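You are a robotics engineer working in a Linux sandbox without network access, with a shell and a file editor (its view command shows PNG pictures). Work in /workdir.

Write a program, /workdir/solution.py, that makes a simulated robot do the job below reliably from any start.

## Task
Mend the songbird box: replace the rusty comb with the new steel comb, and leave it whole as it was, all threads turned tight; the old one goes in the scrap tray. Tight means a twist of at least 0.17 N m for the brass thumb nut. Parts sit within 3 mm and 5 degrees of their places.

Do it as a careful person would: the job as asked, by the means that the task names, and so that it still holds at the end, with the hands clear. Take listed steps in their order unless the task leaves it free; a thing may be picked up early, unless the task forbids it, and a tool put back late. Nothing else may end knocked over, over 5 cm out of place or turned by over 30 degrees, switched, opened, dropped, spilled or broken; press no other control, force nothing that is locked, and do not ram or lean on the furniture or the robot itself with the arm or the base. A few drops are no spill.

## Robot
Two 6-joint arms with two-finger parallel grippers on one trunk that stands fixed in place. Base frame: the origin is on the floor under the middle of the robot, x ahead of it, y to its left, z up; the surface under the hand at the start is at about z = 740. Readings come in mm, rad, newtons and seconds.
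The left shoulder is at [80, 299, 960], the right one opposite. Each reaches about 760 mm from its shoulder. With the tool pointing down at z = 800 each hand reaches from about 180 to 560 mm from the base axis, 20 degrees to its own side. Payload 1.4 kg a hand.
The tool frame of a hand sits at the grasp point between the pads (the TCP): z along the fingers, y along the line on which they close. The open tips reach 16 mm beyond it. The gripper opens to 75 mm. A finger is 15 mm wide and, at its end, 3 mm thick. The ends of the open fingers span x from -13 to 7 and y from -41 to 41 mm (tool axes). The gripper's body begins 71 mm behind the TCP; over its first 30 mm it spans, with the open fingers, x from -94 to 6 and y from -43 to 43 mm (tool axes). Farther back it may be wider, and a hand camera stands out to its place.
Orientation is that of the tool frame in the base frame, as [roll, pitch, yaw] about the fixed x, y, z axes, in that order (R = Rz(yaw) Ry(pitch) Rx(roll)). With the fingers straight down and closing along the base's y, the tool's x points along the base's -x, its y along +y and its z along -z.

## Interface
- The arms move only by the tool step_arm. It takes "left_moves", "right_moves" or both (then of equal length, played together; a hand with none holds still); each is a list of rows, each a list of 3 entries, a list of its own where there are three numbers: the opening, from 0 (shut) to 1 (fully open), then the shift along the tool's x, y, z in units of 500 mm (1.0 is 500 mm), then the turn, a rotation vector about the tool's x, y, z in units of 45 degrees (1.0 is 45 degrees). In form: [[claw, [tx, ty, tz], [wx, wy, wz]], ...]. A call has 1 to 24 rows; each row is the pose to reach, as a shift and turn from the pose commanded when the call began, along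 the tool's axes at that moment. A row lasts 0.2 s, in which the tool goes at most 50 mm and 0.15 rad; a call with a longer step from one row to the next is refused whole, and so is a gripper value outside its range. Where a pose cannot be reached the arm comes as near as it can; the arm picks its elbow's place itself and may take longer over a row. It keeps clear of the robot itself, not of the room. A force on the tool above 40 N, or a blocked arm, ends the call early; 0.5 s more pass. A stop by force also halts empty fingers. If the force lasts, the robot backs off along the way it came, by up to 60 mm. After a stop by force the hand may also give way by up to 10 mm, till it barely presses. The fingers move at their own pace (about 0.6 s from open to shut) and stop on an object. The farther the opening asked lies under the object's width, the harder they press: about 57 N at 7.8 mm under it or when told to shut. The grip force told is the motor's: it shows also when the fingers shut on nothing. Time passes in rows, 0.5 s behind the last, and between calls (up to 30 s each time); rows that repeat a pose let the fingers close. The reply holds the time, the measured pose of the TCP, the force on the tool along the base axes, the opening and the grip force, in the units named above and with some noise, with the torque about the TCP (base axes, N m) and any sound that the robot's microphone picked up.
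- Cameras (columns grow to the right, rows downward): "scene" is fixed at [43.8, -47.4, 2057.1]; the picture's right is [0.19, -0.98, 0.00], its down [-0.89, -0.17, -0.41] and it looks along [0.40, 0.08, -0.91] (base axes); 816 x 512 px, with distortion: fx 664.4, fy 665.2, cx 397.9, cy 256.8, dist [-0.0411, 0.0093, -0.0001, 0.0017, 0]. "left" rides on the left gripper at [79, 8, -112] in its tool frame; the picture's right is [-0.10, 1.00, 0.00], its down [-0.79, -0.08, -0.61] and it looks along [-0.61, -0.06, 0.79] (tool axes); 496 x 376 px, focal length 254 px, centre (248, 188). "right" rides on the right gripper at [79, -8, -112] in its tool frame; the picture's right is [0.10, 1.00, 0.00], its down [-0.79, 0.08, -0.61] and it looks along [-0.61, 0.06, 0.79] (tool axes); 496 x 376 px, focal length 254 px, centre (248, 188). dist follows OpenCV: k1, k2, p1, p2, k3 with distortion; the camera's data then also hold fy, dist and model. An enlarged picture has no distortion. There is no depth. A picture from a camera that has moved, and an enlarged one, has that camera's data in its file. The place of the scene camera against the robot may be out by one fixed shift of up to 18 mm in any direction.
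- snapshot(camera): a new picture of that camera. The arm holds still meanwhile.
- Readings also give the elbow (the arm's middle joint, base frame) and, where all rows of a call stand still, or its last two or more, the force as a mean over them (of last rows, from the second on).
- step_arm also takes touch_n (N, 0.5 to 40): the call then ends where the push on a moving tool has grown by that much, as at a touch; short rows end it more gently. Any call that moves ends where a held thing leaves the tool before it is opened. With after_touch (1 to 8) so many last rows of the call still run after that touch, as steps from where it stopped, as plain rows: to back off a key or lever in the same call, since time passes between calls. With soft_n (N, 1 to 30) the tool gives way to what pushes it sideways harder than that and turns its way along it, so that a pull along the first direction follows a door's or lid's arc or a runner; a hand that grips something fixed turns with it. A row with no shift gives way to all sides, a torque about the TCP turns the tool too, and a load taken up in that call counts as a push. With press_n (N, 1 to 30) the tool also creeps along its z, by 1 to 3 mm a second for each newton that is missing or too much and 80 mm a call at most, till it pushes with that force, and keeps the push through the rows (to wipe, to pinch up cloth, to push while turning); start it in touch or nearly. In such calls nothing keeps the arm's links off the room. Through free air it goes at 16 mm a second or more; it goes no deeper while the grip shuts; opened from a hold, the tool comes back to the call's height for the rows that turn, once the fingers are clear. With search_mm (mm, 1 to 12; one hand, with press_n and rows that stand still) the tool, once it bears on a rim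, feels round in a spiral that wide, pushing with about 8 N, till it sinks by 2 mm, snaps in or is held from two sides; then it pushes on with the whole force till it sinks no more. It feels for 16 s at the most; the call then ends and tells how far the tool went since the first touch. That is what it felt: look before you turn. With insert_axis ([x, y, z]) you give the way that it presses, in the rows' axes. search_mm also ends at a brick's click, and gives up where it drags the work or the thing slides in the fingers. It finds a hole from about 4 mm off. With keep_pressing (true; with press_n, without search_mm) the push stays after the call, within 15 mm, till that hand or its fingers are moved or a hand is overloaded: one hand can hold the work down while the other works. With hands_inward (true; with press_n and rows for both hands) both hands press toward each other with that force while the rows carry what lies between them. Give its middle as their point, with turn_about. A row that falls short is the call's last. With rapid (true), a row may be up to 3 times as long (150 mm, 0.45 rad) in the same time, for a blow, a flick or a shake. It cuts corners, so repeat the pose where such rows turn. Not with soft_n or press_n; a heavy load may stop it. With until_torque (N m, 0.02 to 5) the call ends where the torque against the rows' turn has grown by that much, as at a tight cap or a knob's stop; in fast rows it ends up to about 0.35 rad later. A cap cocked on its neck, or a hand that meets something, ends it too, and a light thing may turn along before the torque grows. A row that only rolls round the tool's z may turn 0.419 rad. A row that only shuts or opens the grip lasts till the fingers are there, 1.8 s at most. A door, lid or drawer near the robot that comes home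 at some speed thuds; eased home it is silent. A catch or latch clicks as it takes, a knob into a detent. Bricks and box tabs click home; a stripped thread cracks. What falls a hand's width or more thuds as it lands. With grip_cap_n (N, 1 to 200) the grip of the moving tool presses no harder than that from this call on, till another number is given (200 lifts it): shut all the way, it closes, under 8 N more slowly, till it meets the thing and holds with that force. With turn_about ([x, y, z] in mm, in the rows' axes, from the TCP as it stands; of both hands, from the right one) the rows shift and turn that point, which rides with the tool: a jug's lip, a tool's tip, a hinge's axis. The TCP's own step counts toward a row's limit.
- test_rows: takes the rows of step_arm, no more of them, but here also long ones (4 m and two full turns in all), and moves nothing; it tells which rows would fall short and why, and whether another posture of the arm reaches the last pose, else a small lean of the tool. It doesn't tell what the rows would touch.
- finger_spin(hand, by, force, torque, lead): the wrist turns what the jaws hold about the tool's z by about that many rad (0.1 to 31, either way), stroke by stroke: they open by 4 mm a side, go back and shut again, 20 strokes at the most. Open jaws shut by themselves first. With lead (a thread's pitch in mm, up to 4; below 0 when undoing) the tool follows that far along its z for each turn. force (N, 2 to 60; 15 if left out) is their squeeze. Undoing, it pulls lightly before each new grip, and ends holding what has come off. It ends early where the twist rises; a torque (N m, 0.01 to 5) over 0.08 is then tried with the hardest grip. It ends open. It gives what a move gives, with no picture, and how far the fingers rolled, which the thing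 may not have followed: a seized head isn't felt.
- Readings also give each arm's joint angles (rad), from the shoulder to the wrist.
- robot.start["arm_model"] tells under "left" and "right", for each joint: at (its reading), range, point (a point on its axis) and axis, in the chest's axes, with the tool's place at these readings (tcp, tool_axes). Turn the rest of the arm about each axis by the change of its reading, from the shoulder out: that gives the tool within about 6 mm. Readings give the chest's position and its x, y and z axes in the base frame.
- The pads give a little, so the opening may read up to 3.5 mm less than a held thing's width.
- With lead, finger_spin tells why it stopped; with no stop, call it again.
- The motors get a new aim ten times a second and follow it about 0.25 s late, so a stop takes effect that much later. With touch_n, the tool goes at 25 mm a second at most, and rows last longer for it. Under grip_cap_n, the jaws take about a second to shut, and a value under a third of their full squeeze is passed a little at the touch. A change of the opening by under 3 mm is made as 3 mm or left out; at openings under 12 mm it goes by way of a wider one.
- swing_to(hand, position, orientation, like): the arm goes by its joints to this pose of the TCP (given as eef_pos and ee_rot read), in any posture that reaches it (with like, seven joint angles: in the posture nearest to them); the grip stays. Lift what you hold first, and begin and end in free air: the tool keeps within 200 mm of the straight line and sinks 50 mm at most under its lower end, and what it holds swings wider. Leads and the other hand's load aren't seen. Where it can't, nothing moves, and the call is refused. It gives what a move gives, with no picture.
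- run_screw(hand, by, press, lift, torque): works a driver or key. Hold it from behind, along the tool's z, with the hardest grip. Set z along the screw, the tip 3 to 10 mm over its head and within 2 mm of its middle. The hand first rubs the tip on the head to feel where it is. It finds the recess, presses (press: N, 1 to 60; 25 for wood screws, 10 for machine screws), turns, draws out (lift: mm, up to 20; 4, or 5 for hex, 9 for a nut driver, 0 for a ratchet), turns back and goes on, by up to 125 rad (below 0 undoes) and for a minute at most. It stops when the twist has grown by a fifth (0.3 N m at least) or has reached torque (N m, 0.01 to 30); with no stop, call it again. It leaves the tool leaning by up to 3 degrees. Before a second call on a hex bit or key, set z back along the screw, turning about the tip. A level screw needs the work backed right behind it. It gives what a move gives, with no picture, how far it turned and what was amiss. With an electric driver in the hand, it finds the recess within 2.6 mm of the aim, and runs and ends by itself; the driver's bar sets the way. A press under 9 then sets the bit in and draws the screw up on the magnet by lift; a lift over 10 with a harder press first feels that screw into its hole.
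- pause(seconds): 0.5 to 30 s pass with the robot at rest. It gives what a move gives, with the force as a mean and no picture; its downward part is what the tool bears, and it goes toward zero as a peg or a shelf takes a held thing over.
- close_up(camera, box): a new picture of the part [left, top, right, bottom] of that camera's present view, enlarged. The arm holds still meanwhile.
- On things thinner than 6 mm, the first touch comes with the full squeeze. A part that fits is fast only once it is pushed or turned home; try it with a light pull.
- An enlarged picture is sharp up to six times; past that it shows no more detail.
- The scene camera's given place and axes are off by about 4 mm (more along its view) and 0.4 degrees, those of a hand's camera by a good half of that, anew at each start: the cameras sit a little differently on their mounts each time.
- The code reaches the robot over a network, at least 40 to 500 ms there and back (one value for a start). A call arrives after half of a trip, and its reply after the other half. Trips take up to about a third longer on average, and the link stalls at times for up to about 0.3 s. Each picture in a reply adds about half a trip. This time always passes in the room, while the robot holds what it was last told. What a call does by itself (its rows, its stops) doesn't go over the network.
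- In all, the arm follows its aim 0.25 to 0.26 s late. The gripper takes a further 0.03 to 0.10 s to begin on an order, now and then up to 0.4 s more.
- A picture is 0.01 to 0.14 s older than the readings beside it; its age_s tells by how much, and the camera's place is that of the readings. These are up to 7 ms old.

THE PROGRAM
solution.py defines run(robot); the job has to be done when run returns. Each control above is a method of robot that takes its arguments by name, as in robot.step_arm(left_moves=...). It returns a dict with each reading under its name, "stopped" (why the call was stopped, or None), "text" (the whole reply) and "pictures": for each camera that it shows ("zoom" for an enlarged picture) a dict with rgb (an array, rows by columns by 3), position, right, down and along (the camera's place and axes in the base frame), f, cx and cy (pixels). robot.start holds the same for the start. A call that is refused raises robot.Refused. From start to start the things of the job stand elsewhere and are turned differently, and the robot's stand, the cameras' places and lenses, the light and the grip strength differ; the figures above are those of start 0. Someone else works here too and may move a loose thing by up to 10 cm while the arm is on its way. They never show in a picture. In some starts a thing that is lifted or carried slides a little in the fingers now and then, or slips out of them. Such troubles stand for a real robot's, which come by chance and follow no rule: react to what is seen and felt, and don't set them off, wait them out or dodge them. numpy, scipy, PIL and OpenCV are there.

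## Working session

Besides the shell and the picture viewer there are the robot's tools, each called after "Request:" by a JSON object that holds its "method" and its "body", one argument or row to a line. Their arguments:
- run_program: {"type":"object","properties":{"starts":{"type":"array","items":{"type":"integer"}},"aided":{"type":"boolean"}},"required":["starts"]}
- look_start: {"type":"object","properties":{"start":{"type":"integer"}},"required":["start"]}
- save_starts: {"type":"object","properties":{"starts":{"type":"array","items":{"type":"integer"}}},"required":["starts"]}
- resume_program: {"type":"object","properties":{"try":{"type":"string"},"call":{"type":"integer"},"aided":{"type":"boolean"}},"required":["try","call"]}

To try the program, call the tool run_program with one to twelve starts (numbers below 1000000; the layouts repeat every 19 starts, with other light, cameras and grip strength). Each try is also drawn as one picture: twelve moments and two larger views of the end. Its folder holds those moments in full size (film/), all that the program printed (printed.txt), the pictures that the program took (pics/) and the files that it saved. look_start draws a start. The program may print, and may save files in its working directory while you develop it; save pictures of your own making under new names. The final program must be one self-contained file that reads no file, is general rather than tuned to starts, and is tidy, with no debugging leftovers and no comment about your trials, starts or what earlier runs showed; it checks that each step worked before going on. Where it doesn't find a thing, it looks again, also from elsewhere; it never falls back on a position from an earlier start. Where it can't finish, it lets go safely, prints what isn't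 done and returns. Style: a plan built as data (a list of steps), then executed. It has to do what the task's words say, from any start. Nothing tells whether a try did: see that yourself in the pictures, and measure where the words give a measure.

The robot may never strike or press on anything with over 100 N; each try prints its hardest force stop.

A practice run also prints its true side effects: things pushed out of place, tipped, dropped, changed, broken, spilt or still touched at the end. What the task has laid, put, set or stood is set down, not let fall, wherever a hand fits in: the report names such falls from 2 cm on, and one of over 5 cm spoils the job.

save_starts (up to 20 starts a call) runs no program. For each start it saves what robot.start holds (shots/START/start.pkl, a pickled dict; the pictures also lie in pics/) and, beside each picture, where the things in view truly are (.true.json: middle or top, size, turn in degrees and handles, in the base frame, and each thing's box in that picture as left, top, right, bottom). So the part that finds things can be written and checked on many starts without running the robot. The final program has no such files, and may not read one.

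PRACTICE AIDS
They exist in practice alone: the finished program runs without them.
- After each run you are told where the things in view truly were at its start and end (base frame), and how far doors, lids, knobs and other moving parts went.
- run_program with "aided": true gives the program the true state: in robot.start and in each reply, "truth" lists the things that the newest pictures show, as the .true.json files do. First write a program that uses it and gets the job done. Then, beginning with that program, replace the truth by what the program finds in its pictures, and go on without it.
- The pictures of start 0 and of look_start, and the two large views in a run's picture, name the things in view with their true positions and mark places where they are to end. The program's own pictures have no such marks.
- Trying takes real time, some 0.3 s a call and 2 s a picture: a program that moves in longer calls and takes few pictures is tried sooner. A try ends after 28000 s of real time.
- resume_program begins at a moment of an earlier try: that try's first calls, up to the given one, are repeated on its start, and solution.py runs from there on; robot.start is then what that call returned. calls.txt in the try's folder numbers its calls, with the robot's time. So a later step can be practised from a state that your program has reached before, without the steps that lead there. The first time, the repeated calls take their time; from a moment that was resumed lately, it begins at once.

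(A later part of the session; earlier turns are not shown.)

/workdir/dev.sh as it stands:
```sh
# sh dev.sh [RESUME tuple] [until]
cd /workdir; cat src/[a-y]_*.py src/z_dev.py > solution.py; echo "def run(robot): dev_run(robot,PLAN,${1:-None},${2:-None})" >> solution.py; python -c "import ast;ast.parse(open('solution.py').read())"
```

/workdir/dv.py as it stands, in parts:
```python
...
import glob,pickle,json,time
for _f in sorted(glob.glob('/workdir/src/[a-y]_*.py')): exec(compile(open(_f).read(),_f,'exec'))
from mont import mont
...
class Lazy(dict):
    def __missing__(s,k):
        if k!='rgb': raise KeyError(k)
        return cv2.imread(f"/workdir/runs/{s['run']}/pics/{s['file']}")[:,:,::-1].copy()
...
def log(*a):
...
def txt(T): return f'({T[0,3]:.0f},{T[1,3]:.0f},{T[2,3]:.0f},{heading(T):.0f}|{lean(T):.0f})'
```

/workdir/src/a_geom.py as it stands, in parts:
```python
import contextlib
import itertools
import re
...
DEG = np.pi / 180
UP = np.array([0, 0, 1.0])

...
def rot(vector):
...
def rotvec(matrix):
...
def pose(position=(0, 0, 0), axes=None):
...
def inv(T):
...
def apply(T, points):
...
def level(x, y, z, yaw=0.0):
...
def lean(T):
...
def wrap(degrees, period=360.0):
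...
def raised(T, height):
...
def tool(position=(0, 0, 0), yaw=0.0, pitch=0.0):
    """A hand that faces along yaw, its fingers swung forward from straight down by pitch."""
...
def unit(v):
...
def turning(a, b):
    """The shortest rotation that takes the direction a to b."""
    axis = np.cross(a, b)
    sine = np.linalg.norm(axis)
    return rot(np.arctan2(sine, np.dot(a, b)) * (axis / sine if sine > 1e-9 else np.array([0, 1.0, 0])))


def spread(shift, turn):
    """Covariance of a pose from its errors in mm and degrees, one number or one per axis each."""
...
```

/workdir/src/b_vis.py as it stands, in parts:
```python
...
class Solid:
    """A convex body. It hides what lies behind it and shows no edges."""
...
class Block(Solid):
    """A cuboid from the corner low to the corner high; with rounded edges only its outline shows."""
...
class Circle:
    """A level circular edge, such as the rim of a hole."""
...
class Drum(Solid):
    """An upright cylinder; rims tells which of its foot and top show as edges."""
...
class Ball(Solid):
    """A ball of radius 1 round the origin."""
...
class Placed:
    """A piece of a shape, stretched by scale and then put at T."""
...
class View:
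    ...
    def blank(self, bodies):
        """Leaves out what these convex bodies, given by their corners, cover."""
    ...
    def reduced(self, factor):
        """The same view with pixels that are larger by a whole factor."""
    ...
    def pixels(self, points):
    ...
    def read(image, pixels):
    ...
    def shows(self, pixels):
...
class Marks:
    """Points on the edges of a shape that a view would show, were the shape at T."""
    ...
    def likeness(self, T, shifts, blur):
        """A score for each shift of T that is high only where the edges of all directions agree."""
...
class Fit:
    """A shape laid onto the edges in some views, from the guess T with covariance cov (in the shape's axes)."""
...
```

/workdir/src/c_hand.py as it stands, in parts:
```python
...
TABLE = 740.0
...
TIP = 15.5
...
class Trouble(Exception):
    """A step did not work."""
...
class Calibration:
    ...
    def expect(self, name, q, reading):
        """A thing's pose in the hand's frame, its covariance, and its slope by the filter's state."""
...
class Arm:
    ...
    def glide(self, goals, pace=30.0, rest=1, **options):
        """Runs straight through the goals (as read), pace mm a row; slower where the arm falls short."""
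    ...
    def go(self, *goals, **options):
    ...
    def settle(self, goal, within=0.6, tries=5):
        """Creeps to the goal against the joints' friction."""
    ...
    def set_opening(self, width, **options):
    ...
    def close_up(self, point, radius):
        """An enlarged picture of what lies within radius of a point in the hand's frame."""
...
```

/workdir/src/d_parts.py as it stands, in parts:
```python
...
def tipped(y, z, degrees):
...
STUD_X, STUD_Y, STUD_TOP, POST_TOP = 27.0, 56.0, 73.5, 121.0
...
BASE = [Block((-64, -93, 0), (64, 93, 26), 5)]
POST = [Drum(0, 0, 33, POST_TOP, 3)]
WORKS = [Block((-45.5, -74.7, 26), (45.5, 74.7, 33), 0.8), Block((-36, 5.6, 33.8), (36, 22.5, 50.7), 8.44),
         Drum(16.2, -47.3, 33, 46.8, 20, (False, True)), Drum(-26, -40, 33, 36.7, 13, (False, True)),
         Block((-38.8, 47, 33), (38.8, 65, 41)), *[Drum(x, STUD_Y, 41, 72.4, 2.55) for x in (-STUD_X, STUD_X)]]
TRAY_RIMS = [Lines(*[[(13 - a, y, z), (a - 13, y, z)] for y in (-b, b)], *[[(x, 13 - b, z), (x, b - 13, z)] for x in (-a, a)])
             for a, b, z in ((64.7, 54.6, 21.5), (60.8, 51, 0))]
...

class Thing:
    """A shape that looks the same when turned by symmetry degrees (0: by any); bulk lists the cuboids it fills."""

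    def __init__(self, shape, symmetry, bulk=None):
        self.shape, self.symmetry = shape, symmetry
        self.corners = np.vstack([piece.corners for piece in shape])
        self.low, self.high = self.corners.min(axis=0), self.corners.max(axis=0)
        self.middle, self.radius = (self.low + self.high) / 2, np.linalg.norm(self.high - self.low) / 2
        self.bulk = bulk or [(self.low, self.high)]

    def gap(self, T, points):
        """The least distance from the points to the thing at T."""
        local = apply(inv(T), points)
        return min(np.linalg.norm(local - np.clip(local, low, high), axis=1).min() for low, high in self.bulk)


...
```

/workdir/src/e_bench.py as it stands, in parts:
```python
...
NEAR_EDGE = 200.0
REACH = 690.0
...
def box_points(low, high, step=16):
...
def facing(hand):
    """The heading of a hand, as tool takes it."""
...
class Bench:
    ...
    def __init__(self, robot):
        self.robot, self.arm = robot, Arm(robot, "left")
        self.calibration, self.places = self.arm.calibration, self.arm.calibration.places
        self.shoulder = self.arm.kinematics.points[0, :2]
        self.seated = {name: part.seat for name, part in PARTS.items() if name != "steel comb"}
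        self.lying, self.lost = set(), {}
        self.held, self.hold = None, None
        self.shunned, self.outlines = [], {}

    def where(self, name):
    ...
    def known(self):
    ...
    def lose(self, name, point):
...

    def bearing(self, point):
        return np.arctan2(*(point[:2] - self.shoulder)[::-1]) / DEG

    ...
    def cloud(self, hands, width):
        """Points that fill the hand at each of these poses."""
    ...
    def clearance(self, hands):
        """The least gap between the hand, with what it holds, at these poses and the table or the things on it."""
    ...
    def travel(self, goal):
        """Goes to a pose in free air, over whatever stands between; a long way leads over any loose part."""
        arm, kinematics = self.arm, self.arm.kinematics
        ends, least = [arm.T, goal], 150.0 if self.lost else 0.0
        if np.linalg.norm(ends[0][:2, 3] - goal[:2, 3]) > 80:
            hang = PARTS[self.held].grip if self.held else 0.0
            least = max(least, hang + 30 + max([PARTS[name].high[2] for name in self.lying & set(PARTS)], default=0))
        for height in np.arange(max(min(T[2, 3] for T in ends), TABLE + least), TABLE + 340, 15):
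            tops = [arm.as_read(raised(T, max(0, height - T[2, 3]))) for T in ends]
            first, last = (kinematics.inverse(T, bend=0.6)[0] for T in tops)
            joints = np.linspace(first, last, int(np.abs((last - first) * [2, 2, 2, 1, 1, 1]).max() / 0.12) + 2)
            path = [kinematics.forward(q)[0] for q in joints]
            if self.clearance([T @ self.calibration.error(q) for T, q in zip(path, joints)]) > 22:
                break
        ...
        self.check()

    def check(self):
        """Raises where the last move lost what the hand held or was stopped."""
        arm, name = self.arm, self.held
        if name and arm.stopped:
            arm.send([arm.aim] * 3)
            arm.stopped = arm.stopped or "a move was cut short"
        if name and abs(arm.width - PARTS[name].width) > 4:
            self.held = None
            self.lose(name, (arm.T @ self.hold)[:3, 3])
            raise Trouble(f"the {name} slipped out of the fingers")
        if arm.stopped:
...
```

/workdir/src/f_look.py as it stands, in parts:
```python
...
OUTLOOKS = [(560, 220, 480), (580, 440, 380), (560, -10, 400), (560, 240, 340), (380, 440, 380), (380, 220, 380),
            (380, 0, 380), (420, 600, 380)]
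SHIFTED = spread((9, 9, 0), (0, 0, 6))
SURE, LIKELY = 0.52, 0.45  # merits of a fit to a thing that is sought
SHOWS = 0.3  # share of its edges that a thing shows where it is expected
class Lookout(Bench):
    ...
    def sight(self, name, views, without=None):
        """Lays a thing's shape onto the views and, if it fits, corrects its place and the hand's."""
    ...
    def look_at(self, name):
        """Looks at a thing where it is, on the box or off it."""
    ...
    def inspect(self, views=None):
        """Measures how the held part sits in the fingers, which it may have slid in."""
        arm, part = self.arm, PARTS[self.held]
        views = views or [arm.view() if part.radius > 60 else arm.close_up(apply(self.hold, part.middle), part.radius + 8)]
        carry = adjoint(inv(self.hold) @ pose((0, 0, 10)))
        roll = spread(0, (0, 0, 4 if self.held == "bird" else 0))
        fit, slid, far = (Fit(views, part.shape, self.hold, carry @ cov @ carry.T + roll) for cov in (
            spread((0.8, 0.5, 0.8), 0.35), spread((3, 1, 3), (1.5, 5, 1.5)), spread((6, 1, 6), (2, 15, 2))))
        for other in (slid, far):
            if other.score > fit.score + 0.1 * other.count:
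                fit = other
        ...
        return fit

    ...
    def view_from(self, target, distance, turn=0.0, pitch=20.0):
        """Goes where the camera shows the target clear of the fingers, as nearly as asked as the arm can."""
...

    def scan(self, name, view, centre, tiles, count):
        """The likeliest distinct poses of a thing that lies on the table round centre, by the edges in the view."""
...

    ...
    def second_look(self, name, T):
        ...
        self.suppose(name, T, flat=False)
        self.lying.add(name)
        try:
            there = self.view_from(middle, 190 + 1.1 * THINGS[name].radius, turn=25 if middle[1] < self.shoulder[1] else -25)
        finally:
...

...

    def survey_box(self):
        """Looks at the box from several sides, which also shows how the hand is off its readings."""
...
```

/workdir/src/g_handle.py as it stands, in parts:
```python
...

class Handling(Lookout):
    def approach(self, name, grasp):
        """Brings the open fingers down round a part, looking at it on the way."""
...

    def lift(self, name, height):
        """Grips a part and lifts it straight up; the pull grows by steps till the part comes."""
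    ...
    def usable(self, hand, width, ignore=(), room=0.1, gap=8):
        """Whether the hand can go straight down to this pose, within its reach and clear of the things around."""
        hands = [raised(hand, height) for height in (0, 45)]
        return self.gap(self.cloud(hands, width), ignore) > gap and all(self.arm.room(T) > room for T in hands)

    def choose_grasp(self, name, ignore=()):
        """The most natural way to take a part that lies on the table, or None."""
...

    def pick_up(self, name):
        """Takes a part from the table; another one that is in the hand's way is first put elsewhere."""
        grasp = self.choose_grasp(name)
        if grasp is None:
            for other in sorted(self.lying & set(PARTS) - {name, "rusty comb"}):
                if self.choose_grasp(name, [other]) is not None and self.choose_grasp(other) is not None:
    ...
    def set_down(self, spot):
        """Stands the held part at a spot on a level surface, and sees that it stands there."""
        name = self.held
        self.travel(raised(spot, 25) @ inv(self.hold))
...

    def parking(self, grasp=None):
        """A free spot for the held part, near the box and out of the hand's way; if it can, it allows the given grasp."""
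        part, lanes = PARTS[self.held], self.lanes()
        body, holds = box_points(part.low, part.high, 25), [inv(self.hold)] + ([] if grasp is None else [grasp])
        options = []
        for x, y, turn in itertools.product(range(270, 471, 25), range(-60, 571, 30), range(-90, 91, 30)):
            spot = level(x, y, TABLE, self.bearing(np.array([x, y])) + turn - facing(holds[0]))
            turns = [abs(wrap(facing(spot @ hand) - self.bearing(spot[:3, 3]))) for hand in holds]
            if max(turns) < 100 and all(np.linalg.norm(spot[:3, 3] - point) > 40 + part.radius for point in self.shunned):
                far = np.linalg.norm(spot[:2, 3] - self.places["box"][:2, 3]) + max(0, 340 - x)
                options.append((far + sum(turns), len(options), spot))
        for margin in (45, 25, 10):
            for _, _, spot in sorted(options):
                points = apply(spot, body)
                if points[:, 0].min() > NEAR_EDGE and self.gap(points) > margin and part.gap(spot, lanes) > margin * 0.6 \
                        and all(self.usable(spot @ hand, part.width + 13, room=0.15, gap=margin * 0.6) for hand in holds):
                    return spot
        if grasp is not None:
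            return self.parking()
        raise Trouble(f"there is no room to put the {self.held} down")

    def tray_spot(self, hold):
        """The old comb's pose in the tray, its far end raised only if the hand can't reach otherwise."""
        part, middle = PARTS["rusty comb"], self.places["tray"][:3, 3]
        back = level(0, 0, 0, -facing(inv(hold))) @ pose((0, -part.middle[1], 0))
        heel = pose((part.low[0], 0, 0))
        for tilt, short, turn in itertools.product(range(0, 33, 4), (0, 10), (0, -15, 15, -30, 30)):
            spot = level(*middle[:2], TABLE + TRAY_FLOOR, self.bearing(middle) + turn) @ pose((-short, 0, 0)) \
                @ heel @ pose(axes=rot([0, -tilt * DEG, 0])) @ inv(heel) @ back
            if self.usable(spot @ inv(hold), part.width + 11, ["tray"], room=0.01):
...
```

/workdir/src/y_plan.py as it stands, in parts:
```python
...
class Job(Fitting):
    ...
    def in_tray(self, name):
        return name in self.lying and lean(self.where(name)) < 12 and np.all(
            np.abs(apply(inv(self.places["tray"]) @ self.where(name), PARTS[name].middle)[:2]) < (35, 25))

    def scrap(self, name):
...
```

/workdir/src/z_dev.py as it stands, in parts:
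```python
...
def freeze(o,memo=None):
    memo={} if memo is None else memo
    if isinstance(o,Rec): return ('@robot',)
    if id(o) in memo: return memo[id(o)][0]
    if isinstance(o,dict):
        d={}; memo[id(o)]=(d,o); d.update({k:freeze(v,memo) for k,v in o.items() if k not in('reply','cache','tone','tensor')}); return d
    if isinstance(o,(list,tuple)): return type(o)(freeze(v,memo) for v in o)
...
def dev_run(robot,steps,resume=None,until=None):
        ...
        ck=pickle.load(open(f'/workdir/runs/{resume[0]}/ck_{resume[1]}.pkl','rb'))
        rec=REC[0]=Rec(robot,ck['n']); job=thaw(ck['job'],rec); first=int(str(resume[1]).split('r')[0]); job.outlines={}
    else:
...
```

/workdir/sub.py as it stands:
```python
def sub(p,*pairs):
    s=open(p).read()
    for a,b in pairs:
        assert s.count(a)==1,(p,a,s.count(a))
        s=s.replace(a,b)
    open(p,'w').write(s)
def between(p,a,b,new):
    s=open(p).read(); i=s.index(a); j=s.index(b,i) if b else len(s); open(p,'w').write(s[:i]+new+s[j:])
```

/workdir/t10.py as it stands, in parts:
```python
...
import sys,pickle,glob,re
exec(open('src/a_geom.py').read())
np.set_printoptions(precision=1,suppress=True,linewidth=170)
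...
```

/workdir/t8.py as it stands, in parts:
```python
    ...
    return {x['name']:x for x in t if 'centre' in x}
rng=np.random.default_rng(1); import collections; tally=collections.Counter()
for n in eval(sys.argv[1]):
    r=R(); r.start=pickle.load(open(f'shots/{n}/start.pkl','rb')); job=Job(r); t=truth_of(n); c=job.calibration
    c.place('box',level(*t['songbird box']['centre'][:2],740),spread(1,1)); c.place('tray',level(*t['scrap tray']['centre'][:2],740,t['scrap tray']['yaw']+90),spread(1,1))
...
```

```bash
cd /workdir && cp -r src old/src_ctx6b
cat > /tmp/e4.py <<'EOF'
import sys; sys.path.insert(0,'/workdir')
from sub import *
sub('src/a_geom.py',("import contextlib\n","import collections\nimport contextlib\n"),
 ("UP = np.array([0, 0, 1.0])","X, Y, UP = np.eye(3)"),
 ("else np.array([0, 1.0, 0])))","else Y))"))
between('src/d_parts.py',"class Thing:",None,'''# A way to take a part: the point between the pads, the axis they close along (None: any across z) and their reading.
Pinch = collections.namedtuple("Pinch", "point axis width")


def pinching(point, yaw, pitch, bank, depth):
    """A hand that has the point between its pads, depth beyond the TCP; bank leans it towards one finger."""
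    return level(*point, yaw) @ pose(axes=rot(bank * DEG * X)) @ tool(pitch=pitch) @ pose(-depth * UP)


class Thing:
    """A shape that looks the same when turned by symmetry degrees (0: by any).

    Fallen over, it lies with one of the directions ups on top. Clarity is below 1 where its edges are faint.
    """

    def __init__(self, shape, symmetry, ups=(), clarity=1.0):
        self.shape, self.symmetry, self.clarity = shape, symmetry, clarity
        self.corners = np.vstack([piece.corners for piece in shape])
        self.low, self.high = self.corners.min(axis=0), self.corners.max(axis=0)
        self.middle, self.radius = (self.low + self.high) / 2, np.linalg.norm(self.high - self.low) / 2
        self.bulk = [(piece.corners.min(axis=0), piece.corners.max(axis=0)) for piece in shape]
        self.rests = [self.resting(turning(up, UP)) for up in (UP, *ups)]

    def resting(self, axes):
        """Its pose with these axes, standing on z = 0 with its middle over the origin."""
        return pose((*-(axes @ self.middle)[:2], -(self.corners @ axes[2]).min()), axes)

    def span(self, T):
        """The heights of its lowest and highest points at T."""
        heights = apply(T, self.corners)[:, 2]
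        return heights.min(), heights.max()

    def gap(self, T, points):
        """The least distance from the points to the thing at T."""
        local = apply(inv(T), points)
        return min(np.linalg.norm(local - np.clip(local, low, high), axis=1).min() for low, high in self.bulk)


class Part(Thing):
    """A part of the box.

    It is taken by the first of its pinches, the fingertips no lower than floor. On the box the hand faces along yaw
    with pitch. Raised by free, it is off what it sits on; raised by entry, it begins to fit.
    """

    def __init__(self, shape, seat, pinches, floor, yaw, pitch, entry, free, squeeze=200, along=0, **looks):
        super().__init__(shape, **looks)
        self.seat, self.pinches, self.floor = pose(seat), [Pinch(*pinch) for pinch in pinches], floor
        self.grip, self.width = self.pinches[0].point[2], self.pinches[0].width
        self.yaw, self.pitch, self.entry, self.free = yaw, pitch, entry, free
        self.squeeze, self.along = squeeze, along

    def grasp(self, yaw, pitch, bank=0.0, along=0.0):
        """The hand's pose in the frame of the upright part."""
        depth = TIP - (self.grip - self.floor - 5.8 * np.sin(pitch * DEG)) / np.cos(pitch * DEG)
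        return pinching(apply(level(0, 0, self.grip, yaw), along * X), yaw, pitch, bank, depth)


def holes(*heights):
    return [Circle(x, 0, z, 3.3) for x in (-STUD_X, STUD_X) for z in heights]


def nut(x):
    return Part([Drum(0, 0, 4, 14, 12.4), Drum(0, 0, 0, 4, 7), Circle(0, 0, 14, 2.75), Circle(0, 0, 0, 4.2)],
                (x, STUD_Y, 63), [(9 * UP, None, 23.3)], floor=2, yaw=0, pitch=13, entry=10.5, free=10.5,
                symmetry=0, ups=(X, -UP))


def comb(pitch, along):
    return Part([Block((-39, -9, 0), (39, 9, 13)), Block((-34.9, -32.4, 0.5), (34.9, -9, 3.4)), *holes(0, 13)],
                (0, STUD_Y, 41), [(9.5 * UP, Y, 17.2), ((0, -11.7, 2), Y, 40.5), (6.5 * UP, UP, 12.2)],
                floor=5, yaw=0, pitch=pitch, entry=32.5, free=32.5, along=along, symmetry=360, ups=(-UP, X, -X, -Y))


PARTS = {
    "dome": Part([Drum(0, 0, 82.8, 94.3, 9), Circle(0, 0, 96, 6.9), Drum(0, 0, 0.4, 48, 38, (True, False)),
                  Placed(Ball(), pose(48 * UP), (37.8, 37.8, 34))],
                 (0, 0, 94), [(89 * UP, None, 17)], floor=82, yaw=0, pitch=27, entry=5, free=58, squeeze=35,
                 symmetry=0, ups=[X], clarity=0.8),
    "bird": Part([Drum(0, 0, 0, 12.5, 9.5), Placed(Ball(), tipped(0.5, 24.9, -27), (8.6, 13.8, 8.3)),
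                  Placed(Ball(), tipped(-11, 35.2, 0), (6.6, 6.6, 6.6)),
                  Placed(Block((-3.7, -5.6, -1), (3.7, 5.6, 1)), tipped(19.2, 18.4, -12))],
                 (0, 0, 111), [(7.5 * UP, None, 17.8)], floor=2.8, yaw=-90, pitch=28, entry=10, free=10,
                 symmetry=360, ups=(X, -X), clarity=0.9),
    "cover": Part([Block((-53, -82, 0), (53, 82, 68)), Circle(0, 0, 73, 43.3), Circle(0, 0, 73, 39.4),
                   Drum(0, 0, 68, 84, 16)],
                  (0, 0, 26), [(78 * UP, None, 31)], floor=71, yaw=0, pitch=22, entry=35, free=95,
                  symmetry=180, ups=(X, Y)),
    "near nut": nut(-STUD_X),
    "far nut": nut(STUD_X),
    "bar": Part([Block((-38.9, -8, 0), (38.9, 8, 9)), *holes(0, 9)],
                (0, STUD_Y, 54), [(6 * UP, Y, 15), (4.5 * UP, UP, 8.2)], floor=2.6, yaw=0, pitch=15, entry=19.5,
                free=19.5, symmetry=180, ups=[Y]),
    "rusty comb": comb(pitch=36, along=-20),
    "steel comb": comb(pitch=15, along=0),
}
THINGS = {
    "box": Thing(BASE + POST + WORKS, 180),
    "tray": Thing([*TRAY_RIMS, Solid(np.vstack([rim.corners for rim in TRAY_RIMS]))], 180),
    **PARTS,
}
''')
# ---- bench
sub('src/e_bench.py',
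 ("self.held, self.hold = None, None","self.held, self.hold, self.pinch = None, None, None"),
 ("""    def bearing(self, point):""",'''    def over_box(self, point, margin=0.0):
        return "box" in self.lying and np.all(
            np.abs(apply(inv(self.places["box"]), point)[:2]) < THINGS["box"].high[:2] + margin)

    def box_levels(self):
        """The heights at which something that has fallen onto the box may lie."""
        return [94] if "cover" in self.seated else [30, 44, 58]

    def ceiling(self):
        """The height that the hand keeps above while a thing is lost."""
        tops = [self.box_levels()[-1] + THINGS[name].high[2] + 25 for name, last in self.lost.items()
                if last is not None and self.over_box(last, 40)]
        return TABLE + (max([135] + tops) if self.lost else 0)

    def bearing(self, point):'''),
 ("ends, least = [arm.T, goal], 150.0 if self.lost else 0.0","ends, least = [arm.T, goal], self.ceiling()"),
 ("""            hang = PARTS[self.held].grip if self.held else 0.0
            least = max(least, hang + 30 + max([PARTS[name].high[2] for name in self.lying & set(PARTS)], default=0))
""","""            tops = [PARTS[name].span(self.places[name])[1] for name in self.lying & set(PARTS)]
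            least = max(least, max(tops, default=TABLE) + 30 + (PARTS[self.held].grip if self.held else 0))
"""),
 ("np.arange(max(min(T[2, 3] for T in ends), TABLE + least), TABLE + 340, 15)","np.linspace(max(min(T[2, 3] for T in ends), least), TABLE + 335, 18)"),
 ("abs(arm.width - PARTS[name].width) > 4","abs(arm.width - self.pinch.width) > 4"))
# ---- finder
sub('src/f_look.py',
 ("""hand[2, 3] > TABLE + (130 if self.lost else 0) and self.arm.room(hand) > 0.05 \\
                    and self.clearance([hand]) > 30:""","""hand[2, 3] > self.ceiling() and self.arm.room(hand) > 0.05 \\
                    and self.clearance([hand]) > 30:"""))
between('src/f_look.py',"    def scan(self","    def survey_box",'''    def scan(self, name, view, centre, on_box, tiles):
        """Scored poses of a thing that lies round centre, on the table or on the box, by the edges in the view."""
        thing, shape, back, tile = THINGS[name], self.shape(name), inv(self.arm.T), 130
        rests = thing.rests[:1] if self.lost[name] is None else thing.rests
        heights = self.box_levels() if on_box else [6 * (name == "steel comb")]
        for index, height, rest in itertools.product(np.ndindex(tiles, tiles), heights, rests):
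            middle = np.r_[centre[:2] + (np.array(index) - (tiles - 1) / 2) * tile, TABLE + height]
            scale = np.linalg.norm(apply(back, middle) - view.mount[:3, 3]) / view.f
            slack = max(thing.radius / 16, 1.3 * scale)
            steps = np.arange(-tile / 2, tile / 2, 1.4 * slack)
            spots = middle + np.stack(np.meshgrid(steps, steps, [0]), axis=-1).reshape(-1, 3)
            spots = spots[view.shows(view.pixels(apply(back, spots))) & (spots[:, 0] > NEAR_EDGE - 30)
                          & (np.linalg.norm(spots[:, :2] - self.shoulder, axis=1) < REACH)]
            period = thing.symmetry if abs(rest[2, 2]) > 0.9 else 360
            turns = int(period * DEG * thing.radius / (2 * slack)) + 1 if len(spots) else 0
            for yaw in np.linspace(-period / 2, period / 2, turns, endpoint=False):
                T = level(*spots.mean(axis=0), yaw) @ rest
                marks = Marks(view, shape, back @ T, (), 2 * slack / scale, whole=True)
                value = marks.likeness(back @ T, (spots - spots.mean(axis=0)) @ T[:3, :3], round(2 * slack / scale) / 2)
                yield value.max(), level(*spots[value.argmax()], yaw) @ rest

    def guesses(self, name, view, centre, on_box, tiles, count):
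        """The likeliest poses from a scan: at different places or, within one tile, also differently turned."""
        thing, found = THINGS[name], []
        for _, T in sorted(self.scan(name, view, centre, on_box, tiles), key=lambda row: -row[0]):
            apart = [(np.linalg.norm(apply(T, thing.middle) - apply(other, thing.middle)),
                      np.linalg.norm(rotvec(inv(T) @ other)) / DEG) for other in found]
            if len(found) < count and all(way > 40 if tiles > 1 else way > thing.radius / 4 or turn > 25 for way, turn in apart):
                found.append(T)
        return found

    def masked_view(self):
        """A picture in which the box and the parts whose places are known are blanked out."""
        back = inv(self.arm.T)
        hidden = [apply(back @ self.where(name), box_points(low, high, 999))
                  for name in self.known() - {"tray"} for low, high in THINGS[name].bulk]
        if self.held:
            hidden.append(apply(self.hold, box_points(PARTS[self.held].low, PARTS[self.held].high, 999)))
        view = self.arm.view()
        view.blank([corners for corners in hidden if apply(inv(view.mount), corners)[:, 2].min() > 30])
        return view

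    def plausible(self, name, T):
        """Whether a part at T would rest on the table or the box, and not be one of the others."""
        part = PARTS[name]
        lowest, middle = part.span(T)[0] - TABLE, apply(T, part.middle)
        if self.over_box(middle):
            rests = self.box_levels()[0] - 12 < lowest < self.box_levels()[-1] + 25
        else:
            rests = -7 < lowest < 14 and max(rest[2, :3] @ T[2, :3] for rest in part.rests) > np.cos(30 * DEG)
        return rests and all(
            np.linalg.norm(apply(self.where(other), PARTS[other].middle) - middle) > 0.6 * min(part.radius, PARTS[other].radius)
            for other in self.known() & set(PARTS))

    def identify(self, name, guess):
        """The best fit of a thing about the guess, in a close-up, or None. It stands flat unless it clearly doesn't."""
        arm, thing, fits = self.arm, THINGS[name], []
        middle = apply(guess, thing.middle)
        on_box, seen = name in PARTS and self.over_box(middle), apply(inv(arm.T), middle)
        view = arm.close_up(seen, 1.2 * thing.radius + 25)
        coarse = view.reduced(max(1, int(thing.radius / 28 * view.f / np.linalg.norm(seen - view.mount[:3, 3]))))
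        for T in self.guesses(name, coarse, middle, on_box, 1, 4 if self.lost[name] is None else 8):
            flat = lean(T) < 1 and not on_box and name != "steel comb"
            for cov in [FLAT] * flat + [ASKEW] * (name in PARTS):
                self.calibration.place(name, T, cov)
                fit = Fit([view], self.shape(name), *self.calibration.expect(name, arm.q, arm.reading)[:2])
                fit.supposed, fit.merit = (T, cov), fit.merit / thing.clarity - 0.07 * (flat and cov is ASKEW)
                log("    guess", cov is FLAT, txt(T), "->", txt(arm.T @ fit.T), f"{fit.merit:.2f} {fit.score:.0f}", fit.count) #dev
                if name not in PARTS or self.plausible(name, arm.T @ fit.T):
                    fits.append(fit)
        return max(fits, key=lambda fit: fit.merit, default=None)

    def second_look(self, name, T):
        """Goes nearer to what may be a lost thing, and to another side; gives the best fit there, if any."""
        middle, last = apply(T, THINGS[name].middle), self.lost.pop(name)
        self.calibration.place(name, T, ASKEW)
        self.lying.add(name)
        try:
            there = self.view_from(middle, 190 + 1.1 * THINGS[name].radius, turn=25 if middle[1] < self.shoulder[1] else -25)
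        finally:
            self.lose(name, last)
        return self.identify(name, T) if there else None

    def accept(self, name, fit, merit):
        """Notes a lost thing as found by this fit, if that has the merit."""
        if not fit or fit.merit < merit:
            return False
        self.calibration.place(name, *fit.supposed)
        if self.sight(name, fit.views).good:
            self.places[name] = raised(self.places[name], max(0.0, TABLE - THINGS[name].span(self.places[name])[0]))
            self.lying.add(name)
            del self.lost[name]
        return name in self.lying

    def outlooks(self, name, side):
        """Where to look for a thing, as (target, distance, turn): first where it was last or else on the given side."""
        last = self.lost[name]
        if last is None:
            order = sorted(OUTLOOKS, key=lambda outlook: (outlook[0] < 500, -side * outlook[1]))
        else:
            order = [(*last[:2] + 45 * unit(last[:2] - self.shoulder), 400),
                     *sorted(OUTLOOKS, key=lambda outlook: np.linalg.norm(last[:2] - outlook[:2]))]
        outlooks = [(np.array([x, y, TABLE]), distance, 0) for x, y, distance in order]
        if name in PARTS and last is not None and self.over_box(last, 60):
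            top = apply(self.places["box"], self.box_levels()[-1] * UP)
            outlooks[1:1] = [(top, 320, turn) for turn in (-50, 50)]
        return outlooks

    def find(self, name, side=0):
        """Searches for a thing; a likely fit is taken only after a second look."""
        arm, doubts = self.arm, []
        self.lost.setdefault(name, None)
        if not self.held:
            arm.opening = 0
        for target, distance, turn in self.outlooks(name, side):
            on_box, fits = target[2] > TABLE, []
            if self.view_from(target, distance, turn, pitch=np.interp(target[0], (300, 560), (5, 25))):
                view = arm.close_up(apply(inv(arm.T), target), 130) if on_box else self.masked_view()
                for guess in self.guesses(name, view, target, on_box, 2 if on_box else 5, 6):
                    fits += filter(None, [self.identify(name, guess)])
                    if fits and fits[-1].merit > 0.6:
                        break
            best = max(fits, key=lambda fit: fit.merit, default=None)
            fit = best and best.merit > 0.36 and self.second_look(name, arm.T @ best.T)
            if self.accept(name, fit, SURE):
                return
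            if fit and fit.merit > LIKELY - 0.05:
                doubts.append((fit.merit, len(doubts), arm.T @ fit.T))
        if not doubts or not self.accept(name, self.second_look(name, max(doubts)[2]), LIKELY):
            raise Trouble(f"the {name} is nowhere to be seen")

''')
sub('src/f_look.py',("SURE, LIKELY =","FLAT, ASKEW = spread((12, 12, 0.3), (0.05, 0.05, 6)), spread(4.5, 8)\nSURE, LIKELY ="))
# ---- handling
between('src/g_handle.py',"    def approach(self","    def lift(self",'''    def headroom(self, name, T, hand):
        """How far the hand must rise from this pose for its tips to be over a part at T."""
        return PARTS[name].span(T)[1] - apply(hand, TIP * UP)[2] + 2

    def approach(self, name, grasp, pinch=None):
        """Brings the open fingers down round a part, looking at it on the way."""
        arm, self.pinch = self.arm, pinch or PARTS[name].pinches[0]
        above = self.headroom(name, self.where(name), self.where(name) @ grasp)
        arm.opening = self.pinch.width + 13
        self.travel(raised(self.where(name) @ grasp, above + 35))
        self.look_at(name)
        for height, pace in ((above + 4, 15), (0, 8)):
            goal = raised(self.where(name) @ grasp, height)
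            arm.go(raised(goal, arm.T[2, 3] - goal[2, 3]), goal, pace=pace)
            self.check()
            self.look_at(name)
        arm.settle(self.where(name) @ grasp, within=1.2)

    def grip(self, name):
        """Shuts the fingers on a part, again and higher up where they catch what it sits on."""
        arm, width = self.arm, self.pinch.width
        arm.set_opening(0, grip_cap_n=PARTS[name].squeeze)
        for _ in range(2):
            if arm.width > width + 1.2:
                arm.set_opening(arm.width + 8)
                arm.glide([raised(arm.aim, 2.5)], pace=2.5, rest=2)
                arm.set_opening(0)
        if abs(arm.width - width) > 2.5:
            self.lose(name, self.where(name)[:3, 3])
            raise Trouble(f"the fingers missed the {name}")

    def carry(self, name, hand):
        """Notes that the part, gripped with the hand at that pose, is squared up by the pads and goes with them."""
        hold = inv(hand) @ self.where(name)
        point, axis = apply(hold, self.pinch.point), self.pinch.axis
        across = unit(Y - hold[1, 2] * hold[:3, 2]) if axis is None else hold[:3, :3] @ axis
        square = turning(across, np.sign(across[1]) * Y)
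        self.held, self.hold = name, pose(point * [1, 0, 1], square) @ pose(-point) @ hold
        self.seated.pop(name, None)
        self.lying.discard(name)

''')
sub('src/g_handle.py',
 ("""        hands = [raised(hand, height) for height in (0, 45)]
        return self.gap(self.cloud(hands, width), ignore) > gap and all(self.arm.room(T) > room for T in hands)
""","""        hands = [raised(hand, height) for height in (0, 15, 45)]
        points = self.cloud(hands, width)
        return points[:, 2].min() > TABLE - 1 and self.gap(points, ignore) > gap \\
            and all(self.arm.room(T) > room for T in hands[::2])
"""),
 ("""                        and self.cloud([place @ grasp], part.width + 13)[:, 2].min() > TABLE - 1 \\
""",""),
 ("""        arm, part = self.arm, PARTS[self.held]
        arm.glide([raised(arm.reading, -1)], pace=5)
        left = arm.T @ self.hold
        arm.set_opening(part.width + 11)
        self.held = None
        arm.go(raised(arm.T, part.high[2] - part.floor + 12), pace=8)
        return left
""","""        arm, name = self.arm, self.held
        arm.glide([raised(arm.reading, -1)], pace=5)
        left = arm.T @ self.hold
        arm.set_opening(self.pinch.width + 11)
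        self.held = None
        arm.go(raised(arm.T, self.headroom(name, left, arm.T) + 12), pace=8)
        return left
"""),
 ("""        \"\"\"Stands the held part at a spot on a level surface, and sees that it stands there.\"\"\"
""","""        \"\"\"Sets the held part down at a spot on a level surface, and sees how it lies there.\"\"\"
"""),
 ("""        self.lying.add(name)
        flat = spot[2, 3] == TABLE
""","""        flat = PARTS[name].span(spot)[0] < TABLE + 1
        if flat and lean(spot) > 1:
            self.lose(name, apply(left, PARTS[name].middle))
            return self.find(name)
        self.lying.add(name)
"""))
between('src/g_handle.py',"    def parking(self","    def tray_spot",'''    def parking(self, grasp=None):
        """A free spot for the held part, near the box and out of the hand's way; if it can, it allows the given grasp.

        A part that can't be stood upright as it is held is laid with its top where the hand can get over it.
        """
        part, lanes = PARTS[self.held], self.lanes()
        body, holds = box_points(part.low, part.high, 25), [inv(self.hold)] + ([] if grasp is None else [grasp])
        rest, options = part.resting(most_upright(holds[0])), []
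        for x, y, turn in itertools.product(range(270, 471, 25), range(-60, 571, 30), range(-90, 91, 30)):
            point = np.array([x, y, TABLE])
            bearing = self.bearing(point)
            spot = level(*point, bearing + turn - facing(rest @ holds[0])) @ rest
            turns = [abs(wrap(facing(spot @ hand) - bearing)) for hand in holds]
            if max(turns) < 100 and all(np.linalg.norm(point - other) > 40 + part.radius for other in self.shunned):
                far = np.linalg.norm(point[:2] - self.places["box"][:2, 3]) + max(0, 340 - x)
                outward = max(0, spot[:2, 2] @ unit(point[:2] - self.shoulder))
                options.append((far + sum(turns) + 300 * outward, len(options), spot))
        for margin in (45, 25, 10):
            for _, _, spot in sorted(options):
                points = apply(spot, body)
                if points[:, 0].min() > NEAR_EDGE and self.gap(points) > margin and part.gap(spot, lanes) > margin * 0.6 \\
                        and all(self.usable(raised(spot @ hand, 6 * (lean(rest) > 1)), self.pinch.width + 13, room=0.15,
                                            gap=margin * 0.6) for hand in holds):
                    return spot
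        if grasp is not None:
            return self.parking()
        raise Trouble(f"there is no room to put the {self.held} down")

''')
sub('src/g_handle.py',("class Handling(Lookout):",'''def most_upright(grasp):
    """The axes nearest to upright with which a hand at this grasp can set a part down."""
    slant = np.arccos(np.clip(-grasp[2, 2], -1, 1)) / DEG
    if slant < 44:
        return np.eye(3)
    return rot((slant - 40) * DEG * unit(np.cross(grasp[:3, 2], -UP) + 1e-9 * Y))


class Handling(Lookout):'''),
 ("    def pick_up(self, name):",'''    def righting_grasp(self, name):
        """The grasp and pinch for a part in any pose with which it can be set down most nearly upright."""
        part, place, options = PARTS[name], self.where(name), []
        for pinch in part.pinches:
            axes = [rot(a * DEG * UP) @ Y for a in range(0, 360, 15)] if pinch.axis is None else [pinch.axis, -pinch.axis]
            for (x, y, z), pitch, depth in itertools.product(axes @ place[:3, :3].T, (-38, -25, 0, 15, 30, 44), (8, 12)):
                if abs(z) < 0.65:
                    bank = np.arcsin(z) / DEG
                    hand = pinching(apply(place, pinch.point), np.arctan2(-x, y) / DEG, pitch, bank, depth)
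                    left = lean(most_upright(inv(place) @ hand))
                    turn = abs(wrap(facing(hand) - self.bearing(place[:3, 3])))
                    cost = left + abs(bank) / 2 + abs(pitch - 15) / 8 + depth + turn / 30
                    options.append((cost, len(options), hand, pinch))
        for room, gap in ((0.1, 1.5), (0.02, 0.2)):
            for _, _, hand, pinch in sorted(options):
                if self.usable(hand, pinch.width + 13, (), room, gap):
                    return inv(place) @ hand, pinch
        self.lose(name, place[:3, 3])
        raise Trouble(f"the {name} lies where the fingers can't take it")

    def stand_up(self, name):
        """Brings a part that has fallen over or onto the box upright on the table, a quarter turn at a time."""
        for _ in range(5):
            if lean(self.where(name)) < 25 and not self.over_box(apply(self.where(name), PARTS[name].middle)):
                return
            self.approach(name, *self.righting_grasp(name))
            self.lift(name, 25)
            self.set_down(self.parking())
        raise Trouble(f"the {name} does not stand up")

    def pick_up(self, name):'''),
 ("""        grasp = self.choose_grasp(name)
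        if grasp is None:
            for other""","""        self.stand_up(name)
        grasp = self.choose_grasp(name)
        if grasp is None:
            for other"""))
sub('src/y_plan.py',("""        return name in self.lying and lean(self.where(name)) < 12 and np.all(
            np.abs(apply(inv(self.places["tray"]) @ self.where(name), PARTS[name].middle)[:2]) < (35, 25))
""","""        return name in self.lying and np.all(
            np.abs(apply(inv(self.places["tray"]) @ self.where(name), PARTS[name].middle)) < (35, 28, 17))
"""))
EOF
python /tmp/e4.py && sh dev.sh && python - <<'EOF'
from dv import *
print(THINGS['box'].bulk[:3], [np.round(r,1) for r in PARTS['near nut'].rests])
old={}; 
for f in sorted(glob.glob('old/src_ctx6b/[a-y]_*.py')): exec(open(f).read(),old)
for n in PARTS: print(n,np.abs(PARTS[n].grasp(30,20,8,-20)-old['PARTS'][n].grasp(30,20,8,-20)).max())
EOF
grep -n "self.pinch\b" src/*.py | wc -l; grep -n "\.width" src/h_fit.py src/y_plan.py
```

```text
[(array([-64., -93.,   0.]), array([64., 93., 26.])), (array([-2.98, -3.  , 33.  ]), array([  3.,   3., 121.])), (array([-45.5, -74.7,  26. ]), array([45.5, 74.7, 33. ]))] [array([[ 1.,  0.,  0., -0.],
       [ 0.,  1.,  0., -0.],
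       [ 0.,  0.,  1., -0.],
       [ 0.,  0.,  0.,  1.]]), array([[ 0. , -0. , -1. ,  7. ],
       [ 0. ,  1. , -0. , -0. ],
       [ 1. ,  0. ,  0. , 12.3],
       [ 0. ,  0. ,  0. ,  1. ]]), array([[-1.,  0.,  0.,  0.],
       [ 0.,  1.,  0., -0.],
       [-0.,  0., -1., 14.],
       [ 0.,  0.,  0.,  1.]])]
dome 0.0
bird 0.0
cover 0.0
near nut 0.0
far nut 0.0
bar 0.0
rusty comb 0.0
steel comb 0.0
8
src/h_fit.py:166:        self.arm.send(rows, [0] + [PARTS[name].width + 11] * (len(rows) - 1), rapid=True)
src/y_plan.py:91:            arm.set_opening(min(FULL_OPENING, max(arm.width, 17) + 11))
```

```bash
cd /workdir && python - <<'EOF'
import sys; sys.path.insert(0,'/workdir')
from sub import *
sub('src/g_handle.py',("if flat and lean(spot) > 1:","if flat and lean(spot) > 10:"))
sub('src/z_dev.py',
 ("    if isinstance(o,Rec): return ('@robot',)\n","    if isinstance(o,Rec): return ('@robot',)\n    if isinstance(o,Pinch): return {'@pinch':list(o)}\n"),
 ("    if id(o) in memo: return memo[id(o)]\n    if isinstance(o,dict) and '@' in o:","    if id(o) in memo: return memo[id(o)]\n    if isinstance(o,dict) and '@pinch' in o: return Pinch(*o['@pinch'])\n    if isinstance(o,dict) and '@' in o:"),
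 ("first=int(str(resume[1]).split('r')[0]); job.outlines={}","first=int(str(resume[1]).split('r')[0]); job.outlines={}; job.__dict__.setdefault('pinch',PARTS[job.held or 'bar'].pinches[0])"))
sub('dv.py',("        if k!='rgb': raise KeyError(k)","        if k!='rgb': raise KeyError(k)"))
EOF
sh dev.sh; grep -v grain runs/024_start107/dbg.txt | awk '/== step 14r451/{c=30} c-->0' | cut -c1-120;  grep -v grain runs/025_start120/dbg.txt | awk '/== step 14r480/{c=24} c-->0' | cut -c1-120
```

```text
== step 14r451 at call 451 real 1246s cpu 53s: recover
#452 2r  t=736 p=[336.9, 212.6, 872.6] F=[-0.4, 0.5, -0.7] Tz=-0.01 w=0.0 
#453 3r  t=737 p=[336.9, 212.7, 872.6] F=[0.2, 0.1, 0.0] Tz=-0.01 w=28.1 
#454 9r  t=740 p=[336.2, 213.1, 929.7] F=[-1.0, 1.1, -1.4] Tz=-0.01 w=28.1 
#455 7r  t=742 p=[285.5, 245.7, 982.3] F=[-0.3, -1.0, -0.8] Tz=0.05 w=0.0 
    guess True (359,172,740,0|0) -> (359,172,740,-0|0) 0.64 192
#458 9r  t=744 p=[332.4, 177.8, 828.4] F=[-2.8, 3.2, 0.5] Tz=-0.05 w=0.0 
    guess True (357,170,740,0|0) -> (358,170,738,0|0) 0.50 192
#460 9r  t=747 p=[287.8, 259.6, 965.0] F=[0.6, -0.7, -0.7] Tz=0.02 w=0.0 
    guess True (359,172,740,0|0) -> (358,172,739,0|0) 0.62 191
#463 8r  t=749 p=[330.8, 178.2, 827.0] F=[0.8, -0.3, 1.0] Tz=0.0 w=0.0 
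    guess True (356,170,740,0|0) -> (357,170,739,0|0) 0.41 192
    guess False (356,170,740,0|0) -> (360,170,736,0|0) 0.55 192
  sight near nut fit105 pic[163] share=0.72 n=190 d=[ 0.17 -0.01 -0.18 -0.02 -0.09  0.  ]
#465 8r  t=752 p=[355.6, 172.7, 806.0] F=[-3.0, 1.1, 0.0] Tz=0.01 w=36.1 
  sight near nut fit106 pic[164] share=0.67 n=328 d=[ 0.57  1.1  -3.27 -0.06 -0.09 -0.01]
#467 4r  t=754 p=[357.5, 173.0, 773.1] F=[0.6, 0.1, -0.5] Tz=0.04 w=36.1 
  sight near nut fit107 pic[165] share=0.71 n=358 d=[-0.18 -0.33 -0.55 -0.13  0.02 -0.  ]
#469 4r  t=755 p=[358.1, 172.8, 757.1] F=[0.0, -1.1, 1.4] Tz=-0.01 w=36.1 
  sight near nut fit108 pic[166] share=0.69 n=367 d=[ 0.06  0.18 -0.27 -0.07  0.05 -0.01]
#471 2r  t=756 p=[358.1, 173.0, 757.0] F=[0.6, -0.4, 2.6] Tz=0.02 w=36.1 
#472 2r  t=757 p=[358.0, 172.6, 757.0] F=[0.6, -0.5, 0.9] Tz=0.01 w=36.1 
#473 2r  t=758 p=[358.0, 172.8, 756.8] F=[2.4, 0.2, 3.3] Tz=0.02 w=36.1 
#474 3r  t=760 p=[358.2, 173.6, 757.0] F=[1.6, -0.8, 2.0] Tz=0.03 w=23.7 
#475 7r  t=762 p=[355.4, 175.0, 765.6] F=[-0.2, -0.0, -2.4] Tz=0.0 w=23.7 
#476 3r  t=763 p=[355.7, 174.3, 778.4] F=[0.0, 0.4, -1.3] Tz=0.01 w=23.7 
  inspect near nut fit109 pic[167] share=0.72 n=227 d=[-0.57  0.43  0.5  -0.12 -0.25 -0.  ]
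#478 24r  t=769 p=[417.7, 243.3, 875.8] F=[-0.4, 0.5, -1.1] Tz=-0.04 w=23.7 
#479 11r  t=771 p=[451.6, 293.9, 848.1] F=[0.0, 0.2, -1.2] Tz=0.04 w=23.7 
  inspect near nut fit110 pic[168, 169] share=0.80 n=264 d=[ 0.48 -0.31 -0.55  0.   -0.14  0.  ]
== step 14r480 at call 480 real 1522s cpu 67s: recover
#481 2r  t=940 p=[464.2, -33.4, 762.1] F=[2.5, -1.5, 0.0] Tz=0.02 w=36.8 
#482 3r  t=942 p=[463.1, -33.4, 762.0] F=[0.2, -0.2, 0.5] Tz=-0.01 w=47.9 
#483 9r  t=944 p=[460.7, -31.2, 815.0] F=[3.6, -2.9, -0.1] Tz=0.0 w=47.9 
#484 20r  t=949 p=[396.5, 42.4, 961.8] F=[2.7, -2.0, 0.6] Tz=-0.01 w=0.0 
    guess True (446,-26,740,0|0) -> (448,-34,740,-0|0) 0.23 190
    guess False (446,-26,740,0|0) -> (446,-32,746,-0|14) 0.15 191
    guess True (678,2,740,0|0) -> (678,10,740,0|0) 0.23 164
    guess False (678,2,740,0|0) -> (681,4,745,0|14) 0.16 160
    guess True (717,131,740,0|0) -> (719,131,740,-0|0) 0.17 156
    guess False (717,131,740,0|0) -> (719,130,741,-0|6) 0.09 149
    guess True (717,131,740,0|0) -> (718,131,740,-0|0) 0.20 160
    guess False (717,131,740,0|0) -> (718,130,742,-0|6) 0.10 154
    guess True (445,-26,740,0|0) -> (450,-27,740,0|0) 0.26 134
    guess False (445,-26,740,0|0) -> (452,-25,743,0|8) 0.17 133
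    guess True (564,8,740,0|0) -> (562,10,740,0|0) 0.24 176
    guess False (564,8,740,0|0) -> (560,9,740,0|15) 0.15 176
#492 5r  t=956 p=[330.4, 69.7, 965.9] F=[3.5, -2.8, 1.2] Tz=-0.01 w=0.0 
    guess True (447,-32,740,0|0) -> (447,-33,740,-0|0) 0.22 138
    guess False (447,-32,740,0|0) -> (446,-33,740,-0|13) 0.19 139
    guess True (678,2,740,0|0) -> (676,10,740,0|0) 0.19 150
    guess False (678,2,740,0|0) -> (682,8,743,0|11) 0.15 143
    guess True (734,173,740,0|0) -> (734,173,740,0|0) 0.20 144
    guess False (734,173,740,0|0) -> (734,172,739,0|8) 0.10 150
```

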